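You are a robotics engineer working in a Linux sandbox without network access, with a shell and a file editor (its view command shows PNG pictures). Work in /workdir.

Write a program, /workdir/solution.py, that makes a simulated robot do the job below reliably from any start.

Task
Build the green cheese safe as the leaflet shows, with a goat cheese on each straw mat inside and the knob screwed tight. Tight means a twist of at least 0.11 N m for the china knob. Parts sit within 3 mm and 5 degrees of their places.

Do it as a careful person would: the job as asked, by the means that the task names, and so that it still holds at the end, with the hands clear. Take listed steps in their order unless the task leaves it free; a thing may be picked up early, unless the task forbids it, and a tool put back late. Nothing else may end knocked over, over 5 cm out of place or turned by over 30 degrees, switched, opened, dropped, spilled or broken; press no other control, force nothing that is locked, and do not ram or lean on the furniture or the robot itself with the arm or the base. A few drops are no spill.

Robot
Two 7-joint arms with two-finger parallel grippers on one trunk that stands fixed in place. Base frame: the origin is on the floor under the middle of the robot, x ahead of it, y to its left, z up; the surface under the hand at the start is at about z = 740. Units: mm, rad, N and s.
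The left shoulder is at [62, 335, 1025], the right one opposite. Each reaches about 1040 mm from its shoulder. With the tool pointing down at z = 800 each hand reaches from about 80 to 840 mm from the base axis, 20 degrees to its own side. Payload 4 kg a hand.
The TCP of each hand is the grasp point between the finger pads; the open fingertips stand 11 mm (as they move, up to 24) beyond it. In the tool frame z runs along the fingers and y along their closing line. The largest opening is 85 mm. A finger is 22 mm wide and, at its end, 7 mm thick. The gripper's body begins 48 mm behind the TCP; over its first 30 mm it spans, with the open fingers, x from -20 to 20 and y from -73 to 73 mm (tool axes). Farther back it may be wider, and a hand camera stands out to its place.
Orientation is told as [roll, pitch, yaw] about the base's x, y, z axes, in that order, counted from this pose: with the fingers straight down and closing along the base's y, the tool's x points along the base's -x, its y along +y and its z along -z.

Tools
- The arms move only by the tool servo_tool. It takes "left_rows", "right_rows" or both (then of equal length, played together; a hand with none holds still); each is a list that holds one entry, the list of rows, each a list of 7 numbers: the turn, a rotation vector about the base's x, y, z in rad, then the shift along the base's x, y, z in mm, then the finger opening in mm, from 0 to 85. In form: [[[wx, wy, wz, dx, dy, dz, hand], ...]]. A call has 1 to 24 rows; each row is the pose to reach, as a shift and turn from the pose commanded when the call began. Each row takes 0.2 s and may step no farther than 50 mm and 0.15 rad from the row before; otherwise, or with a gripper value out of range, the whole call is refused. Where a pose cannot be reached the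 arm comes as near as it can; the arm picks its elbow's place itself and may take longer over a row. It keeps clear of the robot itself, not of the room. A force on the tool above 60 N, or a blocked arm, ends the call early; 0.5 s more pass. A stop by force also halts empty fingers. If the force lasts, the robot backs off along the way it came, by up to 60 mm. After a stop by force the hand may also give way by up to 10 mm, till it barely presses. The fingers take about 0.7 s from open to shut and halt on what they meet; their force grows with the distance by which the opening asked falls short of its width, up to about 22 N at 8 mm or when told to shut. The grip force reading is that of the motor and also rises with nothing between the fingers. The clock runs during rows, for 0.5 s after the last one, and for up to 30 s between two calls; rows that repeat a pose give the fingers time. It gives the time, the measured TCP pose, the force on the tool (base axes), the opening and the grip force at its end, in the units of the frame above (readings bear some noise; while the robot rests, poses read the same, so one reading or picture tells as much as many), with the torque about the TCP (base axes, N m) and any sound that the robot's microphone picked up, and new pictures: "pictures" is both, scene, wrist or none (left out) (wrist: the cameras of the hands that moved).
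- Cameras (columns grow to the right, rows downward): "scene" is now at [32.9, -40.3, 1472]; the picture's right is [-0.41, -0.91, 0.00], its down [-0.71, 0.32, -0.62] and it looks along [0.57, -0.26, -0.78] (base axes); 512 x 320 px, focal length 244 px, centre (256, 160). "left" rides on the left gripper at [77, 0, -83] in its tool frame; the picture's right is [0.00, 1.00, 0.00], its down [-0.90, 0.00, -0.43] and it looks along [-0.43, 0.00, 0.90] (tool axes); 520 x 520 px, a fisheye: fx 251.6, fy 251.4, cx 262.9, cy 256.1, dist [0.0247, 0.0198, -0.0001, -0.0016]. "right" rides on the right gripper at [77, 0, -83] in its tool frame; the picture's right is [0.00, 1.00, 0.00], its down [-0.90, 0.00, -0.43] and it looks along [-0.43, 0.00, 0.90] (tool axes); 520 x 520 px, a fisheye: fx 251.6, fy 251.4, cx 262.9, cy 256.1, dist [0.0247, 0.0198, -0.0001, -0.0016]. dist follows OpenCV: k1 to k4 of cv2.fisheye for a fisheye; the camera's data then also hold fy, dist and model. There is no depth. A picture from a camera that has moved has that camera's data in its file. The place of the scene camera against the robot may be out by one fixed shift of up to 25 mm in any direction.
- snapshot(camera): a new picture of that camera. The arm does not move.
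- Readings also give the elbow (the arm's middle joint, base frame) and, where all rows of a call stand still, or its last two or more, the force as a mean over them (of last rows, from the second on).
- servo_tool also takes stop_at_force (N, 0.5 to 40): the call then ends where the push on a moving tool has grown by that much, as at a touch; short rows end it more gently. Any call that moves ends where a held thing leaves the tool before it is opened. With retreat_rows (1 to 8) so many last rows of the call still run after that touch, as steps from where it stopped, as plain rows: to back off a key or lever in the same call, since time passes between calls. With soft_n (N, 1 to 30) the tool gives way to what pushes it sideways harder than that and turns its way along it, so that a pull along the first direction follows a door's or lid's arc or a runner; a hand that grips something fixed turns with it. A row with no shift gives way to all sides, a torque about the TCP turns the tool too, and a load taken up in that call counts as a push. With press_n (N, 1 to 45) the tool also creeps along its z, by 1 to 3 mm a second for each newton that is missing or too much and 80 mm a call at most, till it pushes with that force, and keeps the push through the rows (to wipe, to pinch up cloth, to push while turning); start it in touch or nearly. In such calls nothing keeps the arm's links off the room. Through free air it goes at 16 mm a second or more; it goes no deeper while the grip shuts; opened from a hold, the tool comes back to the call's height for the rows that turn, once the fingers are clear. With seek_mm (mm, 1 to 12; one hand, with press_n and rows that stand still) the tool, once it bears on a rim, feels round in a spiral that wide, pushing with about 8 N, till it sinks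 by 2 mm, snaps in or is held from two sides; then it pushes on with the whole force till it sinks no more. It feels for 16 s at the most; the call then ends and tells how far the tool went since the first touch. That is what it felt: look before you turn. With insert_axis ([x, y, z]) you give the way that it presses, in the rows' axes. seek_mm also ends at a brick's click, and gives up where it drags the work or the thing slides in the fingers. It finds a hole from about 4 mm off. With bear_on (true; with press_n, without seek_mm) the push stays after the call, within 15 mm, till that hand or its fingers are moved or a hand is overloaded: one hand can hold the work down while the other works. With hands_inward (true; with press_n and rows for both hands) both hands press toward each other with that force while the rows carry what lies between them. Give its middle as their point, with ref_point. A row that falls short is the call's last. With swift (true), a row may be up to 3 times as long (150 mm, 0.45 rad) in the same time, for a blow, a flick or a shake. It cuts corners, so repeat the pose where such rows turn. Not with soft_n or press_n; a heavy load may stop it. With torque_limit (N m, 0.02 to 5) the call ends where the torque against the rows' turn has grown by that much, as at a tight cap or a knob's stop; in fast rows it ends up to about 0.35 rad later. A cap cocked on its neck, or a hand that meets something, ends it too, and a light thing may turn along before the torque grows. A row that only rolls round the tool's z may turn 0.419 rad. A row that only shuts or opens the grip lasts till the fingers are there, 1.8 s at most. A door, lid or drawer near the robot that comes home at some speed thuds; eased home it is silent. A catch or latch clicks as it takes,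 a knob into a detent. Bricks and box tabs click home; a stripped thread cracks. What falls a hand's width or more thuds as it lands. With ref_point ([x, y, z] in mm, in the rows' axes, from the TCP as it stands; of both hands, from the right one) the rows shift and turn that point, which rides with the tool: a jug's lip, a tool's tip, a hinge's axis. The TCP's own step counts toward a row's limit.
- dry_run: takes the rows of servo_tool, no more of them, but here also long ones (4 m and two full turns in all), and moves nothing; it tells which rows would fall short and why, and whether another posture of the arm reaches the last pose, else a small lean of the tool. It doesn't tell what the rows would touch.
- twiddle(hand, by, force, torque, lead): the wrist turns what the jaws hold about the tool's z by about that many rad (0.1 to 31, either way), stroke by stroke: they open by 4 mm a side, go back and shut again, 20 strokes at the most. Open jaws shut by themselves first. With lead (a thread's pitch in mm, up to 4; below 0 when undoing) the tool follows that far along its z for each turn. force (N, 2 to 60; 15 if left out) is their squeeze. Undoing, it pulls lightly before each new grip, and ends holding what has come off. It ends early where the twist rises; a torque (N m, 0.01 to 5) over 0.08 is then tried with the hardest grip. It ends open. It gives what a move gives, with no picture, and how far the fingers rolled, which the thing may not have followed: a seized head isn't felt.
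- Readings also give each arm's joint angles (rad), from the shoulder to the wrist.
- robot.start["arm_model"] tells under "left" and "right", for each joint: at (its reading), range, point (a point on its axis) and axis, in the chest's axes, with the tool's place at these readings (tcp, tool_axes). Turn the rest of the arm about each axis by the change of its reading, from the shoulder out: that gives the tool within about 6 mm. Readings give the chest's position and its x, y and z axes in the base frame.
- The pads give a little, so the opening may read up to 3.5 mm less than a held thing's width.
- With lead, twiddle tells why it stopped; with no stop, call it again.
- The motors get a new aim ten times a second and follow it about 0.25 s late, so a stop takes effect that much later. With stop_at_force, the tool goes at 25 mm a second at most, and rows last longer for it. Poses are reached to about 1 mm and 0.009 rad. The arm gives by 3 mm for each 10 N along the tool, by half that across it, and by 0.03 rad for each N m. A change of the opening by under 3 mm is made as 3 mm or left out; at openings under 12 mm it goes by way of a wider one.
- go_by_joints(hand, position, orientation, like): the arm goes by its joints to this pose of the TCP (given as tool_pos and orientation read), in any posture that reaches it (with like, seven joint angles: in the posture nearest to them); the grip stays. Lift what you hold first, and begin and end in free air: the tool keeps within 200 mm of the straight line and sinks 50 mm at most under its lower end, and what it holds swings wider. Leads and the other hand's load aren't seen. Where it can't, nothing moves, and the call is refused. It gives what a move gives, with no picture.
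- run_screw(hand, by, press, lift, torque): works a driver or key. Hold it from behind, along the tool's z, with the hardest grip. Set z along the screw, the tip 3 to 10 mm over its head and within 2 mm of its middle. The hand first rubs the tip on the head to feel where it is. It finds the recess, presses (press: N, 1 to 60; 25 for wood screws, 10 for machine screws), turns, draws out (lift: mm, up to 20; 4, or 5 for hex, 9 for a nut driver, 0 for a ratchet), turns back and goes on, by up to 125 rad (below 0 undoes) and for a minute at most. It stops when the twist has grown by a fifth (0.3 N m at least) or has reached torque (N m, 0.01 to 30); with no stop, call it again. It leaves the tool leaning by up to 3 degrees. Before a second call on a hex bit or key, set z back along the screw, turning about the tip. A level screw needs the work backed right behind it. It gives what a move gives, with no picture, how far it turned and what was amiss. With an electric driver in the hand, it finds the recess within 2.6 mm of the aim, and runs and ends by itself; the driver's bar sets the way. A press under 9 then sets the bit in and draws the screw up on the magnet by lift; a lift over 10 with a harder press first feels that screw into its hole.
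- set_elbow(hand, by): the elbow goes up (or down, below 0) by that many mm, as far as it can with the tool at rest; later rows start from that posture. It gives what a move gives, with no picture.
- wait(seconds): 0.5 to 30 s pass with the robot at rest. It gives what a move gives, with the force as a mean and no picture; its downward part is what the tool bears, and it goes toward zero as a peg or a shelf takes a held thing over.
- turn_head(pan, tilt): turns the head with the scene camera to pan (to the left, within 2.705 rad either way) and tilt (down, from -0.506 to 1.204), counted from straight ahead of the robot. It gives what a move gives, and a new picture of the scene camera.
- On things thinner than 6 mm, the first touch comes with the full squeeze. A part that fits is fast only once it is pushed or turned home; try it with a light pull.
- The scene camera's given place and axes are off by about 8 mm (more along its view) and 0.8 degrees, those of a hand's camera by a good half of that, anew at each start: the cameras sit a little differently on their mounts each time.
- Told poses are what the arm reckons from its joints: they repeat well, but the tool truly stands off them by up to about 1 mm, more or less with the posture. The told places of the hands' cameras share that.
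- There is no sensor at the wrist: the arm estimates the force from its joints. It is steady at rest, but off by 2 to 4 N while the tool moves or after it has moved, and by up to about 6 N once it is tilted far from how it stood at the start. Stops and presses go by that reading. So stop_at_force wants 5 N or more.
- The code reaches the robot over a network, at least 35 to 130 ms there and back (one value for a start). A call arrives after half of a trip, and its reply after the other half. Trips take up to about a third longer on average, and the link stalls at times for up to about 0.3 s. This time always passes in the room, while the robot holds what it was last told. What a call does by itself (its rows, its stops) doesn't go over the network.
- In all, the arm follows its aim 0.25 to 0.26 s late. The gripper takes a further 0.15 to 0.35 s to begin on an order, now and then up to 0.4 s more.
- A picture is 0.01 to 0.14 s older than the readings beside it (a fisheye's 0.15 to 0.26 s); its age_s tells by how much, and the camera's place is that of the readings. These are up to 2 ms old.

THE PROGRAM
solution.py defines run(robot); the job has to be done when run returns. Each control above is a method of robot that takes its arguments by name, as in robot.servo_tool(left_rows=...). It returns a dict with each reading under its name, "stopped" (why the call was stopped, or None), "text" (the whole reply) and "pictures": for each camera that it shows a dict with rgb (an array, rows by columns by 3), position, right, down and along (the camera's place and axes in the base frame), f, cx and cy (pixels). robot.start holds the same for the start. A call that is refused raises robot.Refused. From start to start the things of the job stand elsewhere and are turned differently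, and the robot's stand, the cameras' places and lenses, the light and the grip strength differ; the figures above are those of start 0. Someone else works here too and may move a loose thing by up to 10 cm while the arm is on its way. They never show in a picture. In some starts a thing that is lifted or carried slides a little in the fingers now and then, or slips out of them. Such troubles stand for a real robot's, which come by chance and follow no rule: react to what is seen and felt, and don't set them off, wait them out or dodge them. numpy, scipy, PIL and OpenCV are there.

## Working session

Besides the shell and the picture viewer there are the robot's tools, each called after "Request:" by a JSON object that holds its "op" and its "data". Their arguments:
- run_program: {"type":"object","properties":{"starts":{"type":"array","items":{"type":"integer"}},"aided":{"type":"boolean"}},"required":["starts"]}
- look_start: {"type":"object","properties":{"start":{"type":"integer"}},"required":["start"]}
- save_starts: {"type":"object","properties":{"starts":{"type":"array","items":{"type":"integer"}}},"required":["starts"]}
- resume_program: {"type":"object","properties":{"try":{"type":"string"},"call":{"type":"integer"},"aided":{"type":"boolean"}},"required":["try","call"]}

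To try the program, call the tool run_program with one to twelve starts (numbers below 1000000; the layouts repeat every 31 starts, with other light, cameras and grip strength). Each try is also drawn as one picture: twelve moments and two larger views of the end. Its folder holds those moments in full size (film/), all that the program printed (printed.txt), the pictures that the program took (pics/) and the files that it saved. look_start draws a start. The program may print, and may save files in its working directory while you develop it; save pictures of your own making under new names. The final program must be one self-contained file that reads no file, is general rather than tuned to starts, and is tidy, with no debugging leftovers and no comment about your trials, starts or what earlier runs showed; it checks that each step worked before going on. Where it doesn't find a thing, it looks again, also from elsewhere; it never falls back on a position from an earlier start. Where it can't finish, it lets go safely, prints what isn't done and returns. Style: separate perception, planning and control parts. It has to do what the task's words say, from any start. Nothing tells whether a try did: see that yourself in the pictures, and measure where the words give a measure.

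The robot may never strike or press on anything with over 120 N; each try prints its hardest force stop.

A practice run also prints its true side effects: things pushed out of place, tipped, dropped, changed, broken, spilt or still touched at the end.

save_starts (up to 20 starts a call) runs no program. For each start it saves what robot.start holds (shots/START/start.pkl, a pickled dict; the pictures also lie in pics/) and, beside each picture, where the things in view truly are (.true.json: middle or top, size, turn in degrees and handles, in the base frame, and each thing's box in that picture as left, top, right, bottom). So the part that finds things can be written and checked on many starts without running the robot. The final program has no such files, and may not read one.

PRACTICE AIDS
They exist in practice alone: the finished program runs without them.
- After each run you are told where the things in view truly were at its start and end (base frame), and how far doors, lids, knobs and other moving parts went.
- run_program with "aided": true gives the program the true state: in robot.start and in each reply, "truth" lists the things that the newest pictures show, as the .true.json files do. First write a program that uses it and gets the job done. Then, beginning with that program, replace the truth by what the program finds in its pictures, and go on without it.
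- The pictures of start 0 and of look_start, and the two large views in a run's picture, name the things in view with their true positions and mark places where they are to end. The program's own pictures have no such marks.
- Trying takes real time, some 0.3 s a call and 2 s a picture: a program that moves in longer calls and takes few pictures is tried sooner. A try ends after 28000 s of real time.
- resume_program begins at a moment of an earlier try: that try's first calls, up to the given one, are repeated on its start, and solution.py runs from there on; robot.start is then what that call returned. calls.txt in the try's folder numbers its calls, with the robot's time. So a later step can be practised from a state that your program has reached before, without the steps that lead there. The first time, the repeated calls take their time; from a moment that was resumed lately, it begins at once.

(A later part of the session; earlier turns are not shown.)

Request:
{"op": "run_program", "data": {"starts": [110,111,112,113,114,115,116,117], "aided": true}}

```text
start 110: the program ran to its end; ended at 623 s after 215 calls; force stops 0; side effects: none; picture: runs/025_start110/film.png
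truly, at the start (base frame, mm): cheese safe floor middle [649.0, -48.0, 754.0], turned -89.0 degrees; grooved post middle [750.0, -195.0, 810.0], turned -91.0 degrees; gauze panel middle [589.0, -237.0, 794.0], turned 0.0 degrees; grooved post middle [749.0, -253.0, 810.0], turned -91.0 degrees; gauze panel middle [589.0, -279.0, 794.0], turned 0.0 degrees; grooved post middle [749.0, -311.0, 810.0], turned -1.0 degrees; gauze panel middle [589.0, -321.0, 794.0], turned 0.0 degrees; grooved post middle [748.0, -369.0, 810.0], turned -1.0 degrees; gauze panel middle [589.0, -363.0, 794.0], turned 0.0 degrees; goat cheese middle [765.0, 98.0, 756.0], turned 22.0 degrees; goat cheese middle [791.0, 237.0, 756.0], turned -25.0 degrees; cheese safe roof middle [609.0, 207.0, 768.0], turned -85.0 degrees; china knob middle [559.0, 336.0, 757.0], turned 176.0 degrees; panel holder middle [589.0, -300.0, 752.0], turned -90.0 degrees; post holder middle [749.0, -282.0, 750.0], turned -91.0 degrees
truly, at the end (base frame, mm): cheese safe floor middle [585.0, -53.0, 754.0], turned -92.0 degrees; grooved post middle [520.0, 17.0, 818.0], turned -92.0 degrees; gauze panel middle [653.0, -56.0, 817.0], turned -92.0 degrees; grooved post middle [655.0, 13.0, 818.0], turned 178.0 degrees; gauze panel middle [588.0, 15.0, 817.0], turned -2.0 degrees; grooved post middle [651.0, -123.0, 818.0], turned 88.0 degrees; gauze panel middle [582.0, -121.0, 817.0], turned -2.0 degrees; grooved post middle [515.0, -119.0, 818.0], turned -2.0 degrees; gauze panel middle [517.0, -51.0, 817.0], turned -92.0 degrees; goat cheese middle [607.0, -77.0, 784.0], turned 21.0 degrees; goat cheese middle [565.0, -32.0, 784.0], turned -43.0 degrees; cheese safe roof middle [585.0, -53.0, 896.0],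 turned -92.0 degrees; china knob middle [585.0, -53.0, 931.0], turned 174.0 degrees; panel holder middle [589.0, -300.0, 752.0], turned -90.0 degrees; hive roof middle [598.0, -685.0, 768.0], turned -90.0 degrees
The cheese safe is built and its knob is tight.
time 622.8 calls 215 cpu 25

start 111: the program ran to its end; ended at 577 s after 186 calls; force stops 0; side effects: none; picture: runs/025_start111/film.png
truly, at the start (base frame, mm): cheese safe floor middle [511.0, -67.0, 754.0], turned -9.0 degrees; grooved post middle [583.0, -254.0, 810.0], turned -89.0 degrees; gauze panel middle [452.0, -230.0, 794.0], turned 2.0 degrees; grooved post middle [584.0, -312.0, 810.0], turned -89.0 degrees; gauze panel middle [454.0, -272.0, 794.0], turned 2.0 degrees; grooved post middle [585.0, -370.0, 810.0], turned 1.0 degrees; gauze panel middle [456.0, -314.0, 794.0], turned 2.0 degrees; grooved post middle [586.0, -428.0, 810.0], turned 1.0 degrees; gauze panel middle [458.0, -356.0, 794.0], turned 2.0 degrees; goat cheese middle [543.0, 308.0, 756.0], turned -8.0 degrees; goat cheese middle [622.0, 326.0, 756.0], turned -22.0 degrees; cheese safe roof middle [508.0, 152.0, 768.0], turned -169.0 degrees; china knob middle [441.0, 321.0, 757.0], turned -15.0 degrees; panel holder middle [455.0, -293.0, 752.0], turned -88.0 degrees; post holder middle [585.0, -341.0, 750.0], turned -89.0 degrees; cheese safe leaflet middle [776.0, -101.0, 873.0], turned -90.0 degrees
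truly, at the end (base frame, mm): cheese safe floor middle [511.0, -67.0, 754.0], turned -11.0 degrees; grooved post middle [457.0, 13.0, 818.0], turned -101.0 degrees; gauze panel middle [577.0, -79.0, 817.0], turned -101.0 degrees; grooved post middle [590.0, -13.0, 818.0], turned 169.0 degrees; grooved post middle [431.0, -121.0, 818.0], turned -11.0 degrees; gauze panel middle [497.0, -134.0, 817.0], turned -11.0 degrees; grooved post middle [565.0, -146.0, 818.0], turned 79.0 degrees; gauze panel middle [444.0, -53.0, 817.0], turned -101.0 degrees; goat cheese middle [484.0, -83.0, 784.0], turned -19.0 degrees; goat cheese middle [535.0, -49.0, 784.0], turned -32.0 degrees; cheese safe roof middle [511.0, -66.0, 897.0], turned 169.0 degrees; china knob middle [511.0, -66.0, 931.0], turned -11.0 degrees; panel holder middle [455.0, -293.0, 752.0], turned -88.0 degrees; post holder middle [585.0, -341.0, 750.0], turned -89.0 degrees; hive roof middle [448.0, -685.0, 768.0], turned -90.0 degrees; crown board middle [610.0, -685.0, 750.0], turned -90.0 degrees
The cheese safe is built and its knob is tight.
time 576.7 calls 186 cpu 21

start 112: the program ran to its end; ended at 577 s after 182 calls; force stops 0; side effects: none; picture: runs/025_start112/film.png
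truly, at the start (base frame, mm): cheese safe floor middle [524.0, -102.0, 754.0], turned 3.0 degrees; grooved post middle [625.0, -256.0, 810.0], turned -93.0 degrees; gauze panel middle [492.0, -268.0, 794.0], turned -1.0 degrees; grooved post middle [622.0, -314.0, 810.0], turned -93.0 degrees; gauze panel middle [491.0, -310.0, 794.0], turned -1.0 degrees; grooved post middle [619.0, -372.0, 810.0], turned -3.0 degrees; gauze panel middle [490.0, -352.0, 794.0], turned -1.0 degrees; grooved post middle [615.0, -429.0, 810.0], turned -3.0 degrees; gauze panel middle [490.0, -394.0, 794.0], turned -1.0 degrees; goat cheese middle [693.0, 229.0, 756.0], turned 80.0 degrees; goat cheese middle [562.0, 253.0, 756.0], turned 22.0 degrees; cheese safe roof middle [486.0, 99.0, 768.0], turned -91.0 degrees; china knob middle [396.0, 249.0, 757.0], turned 111.0 degrees; panel holder middle [491.0, -331.0, 752.0], turned -91.0 degrees; post holder middle [620.0, -343.0, 750.0], turned -93.0 degrees; cheese safe leaflet middle [772.0, -76.0, 873.0], turned -89.0 degrees
truly, at the end (base frame, mm): cheese safe floor middle [524.0, -102.0, 754.0], turned 3.0 degrees; grooved post middle [453.0, -37.0, 818.0], turned -88.0 degrees; gauze panel middle [592.0, -99.0, 817.0], turned -88.0 degrees; grooved post middle [589.0, -31.0, 818.0], turned -178.0 degrees; grooved post middle [460.0, -173.0, 818.0], turned 2.0 degrees; gauze panel middle [527.0, -170.0, 817.0], turned 3.0 degrees; grooved post middle [596.0, -167.0, 818.0], turned 93.0 degrees; gauze panel middle [456.0, -104.0, 817.0], turned -88.0 degrees; goat cheese middle [502.0, -125.0, 784.0], turned 24.0 degrees; cheese safe roof middle [524.0, -101.0, 896.0], turned -87.0 degrees; china knob middle [524.0,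 -101.0, 931.0], turned 115.0 degrees; panel holder middle [491.0, -331.0, 752.0], turned -91.0 degrees; post holder middle [620.0, -343.0, 750.0], turned -93.0 degrees; hive roof middle [448.0, -735.0, 768.0], turned -90.0 degrees
The cheese safe is built and its knob is tight.
time 577.1 calls 182 cpu 21

start 113: the program ran to its end; ended at 210 s after 76 calls; force stops 0; side effects: none; picture: runs/025_start113/film.png
truly, at the start (base frame, mm): cheese safe floor middle [710.0, -74.0, 754.0], turned -94.0 degrees; grooved post middle [739.0, -223.0, 810.0], turned -93.0 degrees; gauze panel middle [613.0, -246.0, 794.0], turned -7.0 degrees; grooved post middle [736.0, -281.0, 810.0], turned -93.0 degrees; gauze panel middle [608.0, -288.0, 794.0], turned -7.0 degrees; grooved post middle [733.0, -339.0, 810.0], turned -3.0 degrees; gauze panel middle [603.0, -329.0, 794.0], turned -7.0 degrees; grooved post middle [729.0, -397.0, 810.0], turned -3.0 degrees; gauze panel middle [598.0, -371.0, 794.0], turned -7.0 degrees; goat cheese middle [784.0, 95.0, 756.0], turned -94.0 degrees; goat cheese middle [859.0, 293.0, 756.0], turned -56.0 degrees; cheese safe roof middle [605.0, 153.0, 768.0], turned -79.0 degrees; china knob middle [616.0, 318.0, 757.0], turned 57.0 degrees; panel holder middle [606.0, -309.0, 752.0], turned -97.0 degrees
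truly, at the end (base frame, mm): cheese safe floor middle [710.0, -74.0, 754.0], turned -94.0 degrees; grooved post middle [739.0, -223.0, 810.0], turned -93.0 degrees; gauze panel middle [613.0, -246.0, 794.0], turned -7.0 degrees; grooved post middle [736.0, -281.0, 810.0], turned -93.0 degrees; gauze panel middle [608.0, -288.0, 794.0], turned -7.0 degrees; grooved post middle [733.0, -339.0, 810.0], turned -3.0 degrees; gauze panel middle [603.0, -329.0, 794.0], turned -7.0 degrees; grooved post middle [729.0, -397.0, 810.0], turned -3.0 degrees; gauze panel middle [598.0, -371.0, 794.0], turned -7.0 degrees; goat cheese middle [784.0, 95.0, 756.0], turned -94.0 degrees; goat cheese middle [859.0, 293.0, 756.0], turned -56.0 degrees; cheese safe roof middle [605.0, 153.0, 768.0], turned -79.0 degrees; china knob middle [616.0, 318.0, 757.0], turned 57.0 degrees; panel holder middle [606.0, -309.0, 752.0], turned -97.0 degrees; hive roof middle [598.0, -685.0, 768.0], turned -90.0 degrees; post holder middle [734.0, -310.0, 750.0], turned -93.0 degrees
Hitch: the cheese is not where it was
Hitch: the cheese is not where it was
Hitch: the cheese is not where it was
Hitch: the cheese is not where it was
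Hitch: the cheese is not where it was
Hitch: the cheese is not where it was
Hitch: the cheese is not where it was
Hitch: the cheese is not where it was
Hitch: the cheese is not where it was
Hitch: the cheese is not where it was
Hitch: the cheese is not where it was
Hitch: the cheese is not where it was
Not done: lay the cheeses on the mats; stand the posts in the floor; slide the panels between the posts; set the roof on the posts; screw the knob tight.
time 210.4 calls 76 cpu 22

start 114: the program ran to its end; ended at 591 s after 188 calls; force stops 0; side effects: none; picture: runs/025_start114/film.png
truly, at the start (base frame, mm): cheese safe floor middle [534.0, -1.0, 754.0], turned 93.0 degrees; grooved post middle [621.0, -155.0, 810.0], turned -83.0 degrees; gauze panel middle [467.0, -168.0, 794.0], turned -13.0 degrees; grooved post middle [628.0, -213.0, 810.0], turned -83.0 degrees; gauze panel middle [457.0, -209.0, 794.0], turned -13.0 degrees; grooved post middle [634.0, -271.0, 810.0], turned 7.0 degrees; gauze panel middle [448.0, -250.0, 794.0], turned -13.0 degrees; grooved post middle [641.0, -328.0, 810.0], turned 7.0 degrees; gauze panel middle [438.0, -291.0, 794.0], turned -13.0 degrees; goat cheese middle [392.0, 46.0, 756.0], turned 29.0 degrees; goat cheese middle [624.0, 293.0, 756.0], turned -119.0 degrees; cheese safe roof middle [444.0, 254.0, 768.0], turned 87.0 degrees; china knob middle [588.0, 369.0, 757.0], turned 6.0 degrees; panel holder middle [453.0, -229.0, 752.0], turned -103.0 degrees; post holder middle [631.0, -242.0, 750.0], turned -83.0 degrees; cheese safe leaflet middle [789.0, -23.0, 873.0], turned -90.0 degrees
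truly, at the end (base frame, mm): cheese safe floor middle [534.0, -1.0, 754.0], turned 92.0 degrees; grooved post middle [464.0, 64.0, 818.0], turned -88.0 degrees; gauze panel middle [602.0, 1.0, 817.0], turned -88.0 degrees; grooved post middle [600.0, 70.0, 818.0], turned -178.0 degrees; grooved post middle [469.0, -72.0, 818.0], turned 2.0 degrees; gauze panel middle [537.0, -69.0, 817.0], turned 2.0 degrees; grooved post middle [605.0, -66.0, 818.0], turned 92.0 degrees; gauze panel middle [466.0, -4.0, 817.0], turned -88.0 degrees; goat cheese middle [511.0, 20.0, 784.0], turned 33.0 degrees; goat cheese middle [558.0, -23.0, 784.0], turned -116.0 degrees; cheese safe roof middle [534.0, -2.0, 896.0], turned 92.0 degrees; china knob middle [534.0, -2.0, 931.0], turned 10.0 degrees; hive roof middle [448.0, -635.0, 768.0], turned -90.0 degrees; panel holder middle [453.0, -229.0, 752.0], turned -103.0 degrees; crown board middle [610.0, -635.0, 750.0], turned -90.0 degrees; post holder middle [631.0, -242.0, 750.0], turned -83.0 degrees
The cheese safe is built and its knob is tight.
time 590.6 calls 188 cpu 21

start 115: the program ran to its end; ended at 613 s after 204 calls; force stops 0; side effects: none; picture: runs/025_start115/film.png
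truly, at the start (base frame, mm): cheese safe floor middle [607.0, -59.0, 754.0], turned -85.0 degrees; grooved post middle [712.0, -235.0, 810.0], turned -89.0 degrees; gauze panel middle [564.0, -232.0, 794.0], turned 11.0 degrees; grooved post middle [712.0, -293.0, 810.0], turned -89.0 degrees; gauze panel middle [572.0, -274.0, 794.0], turned 11.0 degrees; grooved post middle [713.0, -351.0, 810.0], turned 1.0 degrees; gauze panel middle [580.0, -315.0, 794.0], turned 11.0 degrees; grooved post middle [714.0, -409.0, 810.0], turned 1.0 degrees; gauze panel middle [588.0, -356.0, 794.0], turned 11.0 degrees; goat cheese middle [735.0, 105.0, 756.0], turned -124.0 degrees; goat cheese middle [525.0, 295.0, 756.0], turned 52.0 degrees; cheese safe roof middle [572.0, 147.0, 768.0], turned -91.0 degrees; china knob middle [799.0, 254.0, 757.0], turned -56.0 degrees; panel holder middle [576.0, -294.0, 752.0], turned -79.0 degrees; post holder middle [713.0, -322.0, 750.0], turned -89.0 degrees
truly, at the end (base frame, mm): cheese safe floor middle [608.0, -59.0, 754.0], turned -85.0 degrees; grooved post middle [534.0, 3.0, 818.0], turned -86.0 degrees; gauze panel middle [675.0, -53.0, 817.0], turned -86.0 degrees; grooved post middle [670.0, 15.0, 818.0], turned -176.0 degrees; gauze panel middle [602.0, 9.0, 817.0], turned 5.0 degrees; grooved post middle [545.0, -132.0, 818.0], turned 5.0 degrees; gauze panel middle [540.0, -64.0, 817.0], turned 94.0 degrees; grooved post middle [681.0, -121.0, 818.0], turned 95.0 degrees; gauze panel middle [613.0, -127.0, 817.0], turned 4.0 degrees; goat cheese middle [584.0, -40.0, 784.0], turned -134.0 degrees; goat cheese middle [631.0, -79.0, 784.0], turned 43.0 degrees; cheese safe roof middle [608.0, -59.0, 896.0],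 turned -85.0 degrees; china knob middle [608.0, -59.0, 931.0], turned 163.0 degrees; panel holder middle [576.0, -294.0, 752.0], turned -79.0 degrees; hive roof middle [548.0, -685.0, 768.0], turned -90.0 degrees; post holder middle [713.0, -322.0, 750.0], turned -89.0 degrees
The cheese safe is built and its knob is tight.
time 613.4 calls 204 cpu 23

start 116: the program ran to its end; ended at 635 s after 218 calls; force stops 0; side effects: none; picture: runs/025_start116/film.png
truly, at the start (base frame, mm): cheese safe floor middle [529.0, -118.0, 754.0], turned 176.0 degrees; grooved post middle [685.0, -267.0, 810.0], turned -95.0 degrees; gauze panel middle [535.0, -288.0, 794.0], turned -13.0 degrees; grooved post middle [680.0, -325.0, 810.0], turned -95.0 degrees; gauze panel middle [525.0, -328.0, 794.0], turned -13.0 degrees; grooved post middle [675.0, -383.0, 810.0], turned -5.0 degrees; gauze panel middle [515.0, -369.0, 794.0], turned -13.0 degrees; grooved post middle [670.0, -441.0, 810.0], turned -5.0 degrees; gauze panel middle [506.0, -410.0, 794.0], turned -13.0 degrees; goat cheese middle [793.0, 267.0, 756.0], turned 147.0 degrees; goat cheese middle [463.0, 258.0, 756.0], turned -172.0 degrees; cheese safe roof middle [585.0, 105.0, 768.0], turned -171.0 degrees; china knob middle [639.0, 266.0, 757.0], turned 118.0 degrees; panel holder middle [520.0, -349.0, 752.0], turned -103.0 degrees; post holder middle [678.0, -354.0, 750.0], turned -95.0 degrees
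truly, at the end (base frame, mm): cheese safe floor middle [529.0, -118.0, 754.0], turned 176.0 degrees; grooved post middle [466.0, -45.0, 818.0], turned -95.0 degrees; gauze panel middle [596.0, -124.0, 817.0], turned -95.0 degrees; grooved post middle [602.0, -55.0, 818.0], turned 175.0 degrees; grooved post middle [455.0, -180.0, 818.0], turned -5.0 degrees; gauze panel middle [523.0, -186.0, 817.0], turned -5.0 degrees; grooved post middle [591.0, -191.0, 818.0], turned 85.0 degrees; gauze panel middle [461.0, -112.0, 817.0], turned -95.0 degrees; goat cheese middle [505.0, -139.0, 784.0], turned 142.0 degrees; cheese safe roof middle [528.0, -118.0, 897.0], turned 176.0 degrees; china knob middle [528.0, -118.0, 931.0], turned 115.0 degrees; panel holder middle [520.0, -349.0, 752.0], turned -103.0 degrees; post holder middle [678.0, -354.0, 750.0], turned -95.0 degrees; hive roof middle [498.0, -735.0, 768.0], turned -90.0 degrees
The cheese safe is built and its knob is tight.
time 635.3 calls 218 cpu 24

start 117: the program ran to its end; ended at 733 s after 309 calls; force stops 0; side effects: none; picture: runs/025_start117/film.png
truly, at the start (base frame, mm): cheese safe floor middle [542.0, -50.0, 754.0], turned 7.0 degrees; grooved post middle [693.0, -183.0, 810.0], turned -91.0 degrees; gauze panel middle [547.0, -226.0, 794.0], turned -33.0 degrees; grooved post middle [693.0, -241.0, 810.0], turned -91.0 degrees; gauze panel middle [524.0, -261.0, 794.0], turned -33.0 degrees; grooved post middle [692.0, -299.0, 810.0], turned -1.0 degrees; gauze panel middle [501.0, -296.0, 794.0], turned -33.0 degrees; grooved post middle [691.0, -357.0, 810.0], turned -1.0 degrees; gauze panel middle [478.0, -331.0, 794.0], turned -33.0 degrees;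 goat cheese middle [787.0, 300.0, 756.0], turned 118.0 degrees; goat cheese middle [674.0, 293.0, 756.0], turned -150.0 degrees; cheese safe roof middle [528.0, 155.0, 768.0], turned -88.0 degrees; china knob middle [680.0, 172.0, 757.0], turned 45.0 degrees; panel holder middle [512.0, -278.0, 752.0], turned -123.0 degrees; post holder middle [692.0, -270.0, 750.0], turned -91.0 degrees; cheese safe leaflet middle [836.0, -28.0, 873.0], turned -90.0 degrees
truly, at the end (base frame, mm): cheese safe floor middle [542.0, -50.0, 754.0], turned 7.0 degrees; grooved post middle [466.0, 8.0, 818.0], turned -83.0 degrees; gauze panel middle [610.0, -43.0, 817.0], turned -83.0 degrees; grooved post middle [602.0, 25.0, 818.0], turned -173.0 degrees; gauze panel middle [534.0, 17.0, 817.0], turned 7.0 degrees; grooved post middle [483.0, -127.0, 818.0], turned 7.0 degrees; gauze panel middle [540.0, -231.0, 767.0], turned -33.0 degrees; grooved post middle [618.0, -110.0, 818.0], turned 97.0 degrees; gauze panel middle [478.0, -331.0, 794.0], turned -33.0 degrees; goat cheese middle [562.0, -26.0, 784.0], turned 110.0 degrees; goat cheese middle [524.0, -76.0, 784.0], turned -158.0 degrees; cheese safe roof middle [528.0, 155.0, 768.0], turned -88.0 degrees; china knob middle [680.0, 172.0, 757.0], turned 45.0 degrees; panel holder middle [512.0, -278.0, 752.0], turned -123.0 degrees; hive roof middle [498.0, -685.0, 768.0], turned -90.0 degrees; post holder middle [692.0, -270.0, 750.0], turned -91.0 degrees
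Hitch: the panel slipped out of the hand
Hitch: no hand gets at the fallen panel
Hitch: no hand gets at the fallen panel
Hitch: no hand gets at the fallen panel
Hitch: no hand gets at the fallen panel
Hitch: no hand gets at the fallen panel
Hitch: no hand gets at the fallen panel
Hitch: no hand gets at the fallen panel
Hitch: no hand gets at the fallen panel
Hitch: no hand gets at the fallen panel
Hitch: no hand gets at the fallen panel
Not done: slide the panels between the posts; set the roof on the posts; screw the knob tight.
time 732.8 calls 309 cpu 113
```

```bash
cd /workdir && head -60 runs/025_start113/notes.txt | cut -c1-330; echo; grep -n -A28 "slipped" runs/025_start117/notes.txt | cut -c1-300; cat dev/show.py
```

```text
0 0s start 113 /workdir/runs/025_start113
5 14s calibrate 10 [4.50 -4.80 9.05 -0.002 -0.003 -0.006] [0.27 0.33 0.22] 0.91
5 14s calibrate 9 [-3.12 0.36 5.10 -0.000 -0.006 0.006] [0.30 0.34 0.27] 0.90
5 14s update roof [0.87 1171 [-4.43 2.04 -0.023]]
5 14s update floor [0.61 1021 [-4.31 -2.99 -0.039]]
5 14s update rack None
5 14s update holder None
5 14s update leaflet None
5 14s update cheese None
5 14s update cheese None
5 14s update knob None
5 14s search rack [[0.72 2389 606.0 -309.0 740.0] [0.50 2342 600.0 -351.0 740.0] [0.48 2571 611.0 -268.0 740.0] [0.36 2326 646.0 -314.0 740.0] [0.40 2398 583.0 -307.0 740.0]]
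5 14s search holder [[0.70 1030 734.0 -311.0 740.0] [0.55 857 730.0 -369.0 740.0] [0.56 1025 737.0 -253.0 740.0] [0.42 1005 741.0 -195.0 740.0] [0.14 1013 760.0 -263.0 740.0]]
5 14s search leaflet [[0.60 579 831.0 13.0 740.0] [0.24 492 785.0 483.0 740.0] [0.36 579 831.0 33.0 740.0] [0.44 418 785.0 588.0 740.0] [0.30 511 831.0 102.0 740.0]]
5 14s search cheese [[0.84 139 858.0 292.0 740.0] [0.18 184 608.0 311.0 740.0] [0.56 185 783.0 94.0 740.0] [0.31 68 769.0 -581.0 740.0] [0.39 73 770.0 -667.0 740.0]]
5 14s search cheese [[0.18 184 608.0 311.0 740.0] [0.56 185 783.0 94.0 740.0] [0.31 68 769.0 -581.0 740.0] [0.39 73 770.0 -667.0 740.0] [0.17 118 651.0 -669.0 740.0]]
5 14s search knob [[0.71 172 616.0 316.0 740.0] [0.13 53 905.0 665.0 740.0] [0.23 137 828.0 -168.0 740.0] [0.080 74 584.0 -685.0 740.0] [0.11 76 543.0 -675.0 740.0]]
5 14s grooves 0.000 4.91 <post 729,-398,810 err -0.5,-1.0,0.0 y-1 t0>
5 14s grooves 0.000 9.33 <post 732,-340,810 err -0.9,-1.1,0.0 y-1 t0>
5 14s grooves -1.57 11.4 <post 736,-282,810 err -0.4,-1.2,0.0 y89 t0>
5 14s grooves -1.57 8.46 <post 739,-224,810 err 0.2,-1.4,0.0 y89 t0>
5 14s survey [] <roof 605,152,768 err -0.4,-1.0,0.5 y-0 t0> <floor 710,-75,754 err -0.3,-1.0,0.0 y-0 t0> <rack 606,-309,752 err -0.5,-0.4,0.0 y0 t0> <holder 734,-311,750 err -0.2,-1.2,0.0 y-1 t0> <leaflet 927,13,872> <cheese 858,292,756 err -0.6,-0.8,0.0 t0> <cheese 783,94,756 err -0.8,-0.8,0.0 t0> <knob 616,316,757 err -0.3,-1.
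7 26s dry left 12 ok
7 26s move cheese left 13.1 24.0 [730.0 -98.6 768.0]
9 33s sight cheese 0.44 32 [-0.026 0.14 -0.15]
9 33s PRINT Hitch: the cheese is not where it was
9 33s STATE saved
12 41s update roof [0.85 774 [0.040 0.16 0.000]]
12 41s update floor [0.64 743 [-0.091 -0.007 0.001]]
12 41s update rack [0.71 1615 [-0.41 -0.032 -0.000]]
12 41s update holder [0.72 789 [-0.32 -0.23 0.001]]
12 41s update leaflet [0.63 482 [0.30 0.15 -0.002]]
12 41s update cheese [0.82 104 [0.38 -0.16]]
12 41s update cheese [0.59 153 [0.34 0.19]]
12 41s update knob [0.68 114 [0.010 0.28]]
12 41s grooves 0.000 5.11 <post 728,-398,810 err -0.7,-1.3,0.0 y-0 t0>
12 41s grooves 0.000 6.69 <post 732,-340,810 err -1.2,-1.4,0.0 y-0 t0>
12 41s grooves 0.000 8.43 <post 735,-282,810 err -0.7,-1.5,0.0 y-0 t0>
12 41s grooves 0.000 6.92 <post 739,-225,810 err -0.3,-1.6,0.0 y-0 t0>
12 41s survey [] <roof 605,152,768 err -0.4,-0.8,0.5 y-0 t0> <floor 710,-75,754 err -0.4,-1.0,0.0 y-0 t0> <rack 605,-309,752 err -0.9,-0.5,0.0 y0 t0> <holder 734,-311,750 err -0.5,-1.4,0.0 y-0 t0> <leaflet 927,13,872 err 2.9,-0.6,-1.0 y0 t0> <cheese 859,292,756 err -0.2,-0.9,0.0 t0> <cheese 784,94,756 err -0.5,-0.6,0.0 t0> <knob
14 45s dry left 10 ok
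14 45s move cheese left 12.0 24.0 [729.9 -98.6 768.0]
15 49s sight cheese 0.46 32 [0.43 -0.36 -0.14]
15 49s PRINT Hitch: the cheese is not where it was
15 49s STATE saved
18 57s update roof [0.84 767 [-0.26 -0.049 0.000]]
18 57s update floor [0.64 743 [0.14 -0.11 -0.000]]
18 57s update rack [0.68 1608 [0.13 -0.12 0.000]]
18 57s update holder [0.70 787 [0.033 -0.027 0.001]]
18 57s update leaflet [0.61 477 [-0.19 0.038 0.001]]
18 57s update cheese [0.83 102 [-0.47 0.026]]
18 57s update cheese [0.59 153 [-0.18 -0.13]]
18 57s update knob [0.69 114 [-0.29 -0.076]]
18 57s grooves 0.000 5.35 <post 728,-398,810 err -0.6,-1.3,0.0 y-0 t0>
18 57s grooves 0.000 6.78 <post 732,-340,810 err -1.2,-1.4,0.0 y-0 t0>
18 57s grooves 0.000 8.47 <post 735,-282,810 err -0.7,-1.5,0.0 y-0 t0>
18 57s grooves 0.000 6.95 <post 739,-225,810 err -0.3,-1.6,0.0 y-0 t0>
18 57s survey [] <roof 604,152,768 err -0.7,-0.9,0.5 y-0 t0> <floor 710,-75,754 err -0.3,-1.1,0.0 y-0 t0> <rack 605,-310,752 err -0.8,-0.6,0.0 y0 t0> <holder 734,-311,750 err -0.4,-1.4,0.0 y-0 t0> <leaflet 927,14,872 err 2.7,-0.4,-1.0 y0 t0> <cheese 858,292,756 err -0.6,-0.9,0.0 t0> <cheese 783,94,756 err -0.6,-0.8,0.0 t0> <knob
20 61s dry left 10 ok
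20 61s move cheese left 12.0 24.0 [730.1 -98.7 768.0]

190:127 268s PRINT Hitch: the panel slipped out of the hand
191-127 268s STATE saved
192-130 276s update roof [0.84 650 [-0.057 -0.21 -0.001]]
193-130 276s update floor [0.65 1332 [0.49 -0.16 0.000]]
194-130 276s update rack [0.75 986 [-0.24 -0.015 -0.001]]
195-130 276s update holder [0.63 409 [-0.97 -0.78 -0.002]]
196-130 276s update leaflet [0.70 517 [0.33 0.15 -0.001]]
197-130 276s update knob [0.65 102 [0.005 -0.42]]
198-130 276s update panel None
199-132 279s dry left 4 ok
200-134 282s dry left 4 ok
201-136 286s dry left 3 ok
202-138 288s dry left 5 ok
203-141 298s dry right 4 ok
204-143 302s dry right 3 ok
205-144 304s hunt panel [[610 0.78 540.0 -231.0 765.0] [607 0.76 540.0 -232.0 766.0] [558 0.79 539.0 -231.0 765.0] [549 0.79 539.0 -231.0 765.0]]
206-144 304s found True None 89.7 <panel 540,-231,765 err -0.4,-0.4,-1.6 y-0 t90>
207-144 304s survey [] <roof 528,153,768 err -0.2,-1.8,0.5 y-0 t0> <floor 543,-51,754 err 0.7,-1.1,0.0 y0 t0> <rack 514,-279,752 err 1.7,-0.7,0.0 y0 t0> <holder 693,-271,750 err 0.8,-0.7,0.0 y0 t0> <leaflet 838,-29,872> <knob 680,170,757 err 0.1,-1.6,0.0 t0> <panel 540,-231,765 err -0.4,-0.4,-1.6 y-
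208-144 304s PRINT Hitch: no hand gets at the fallen panel
209-144 304s STATE saved
210-147 319s update roof [0.88 644 [0.14 0.079 0.001]]
211-147 319s update floor [0.72 1302 [0.075 -0.033 0.000]]
212-147 319s update rack [0.76 981 [0.12 0.19 -0.000]]
213-147 319s update holder [0.66 408 [0.15 0.14 0.000]]
214-147 319s update leaflet [0.77 514 [-0.018 0.051 -0.001]]
215-147 319s update knob [0.63 102 [0.57 0.43]]
216-147 319s update panel None
217-149 323s dry left 4 ok
218-151 326s dry left 5 ok
from pv import *
from rp import records
ims=[]
for spec in sys.argv[1:]:
    run,ns=spec.split(':'); ns=[int(x) for x in ns.split(',')]
    for i,(n,a,r) in enumerate(records(run)):
        if i in ns:
            for h,p in r['pictures'].items():
                x0,y0,x1,y1=[int(x) for x in os.environ.get('B','60,60,460,460').split(',')]
                ims.append(label(p['rgb'][y0:y1,x0:x1,::-1][::-1,::-1].copy(),'%s #%d'%(run[4:],i),int(os.environ.get('S',480))))
mont(ims,int(os.environ.get('C',4)),'/workdir/v/a.png')
```

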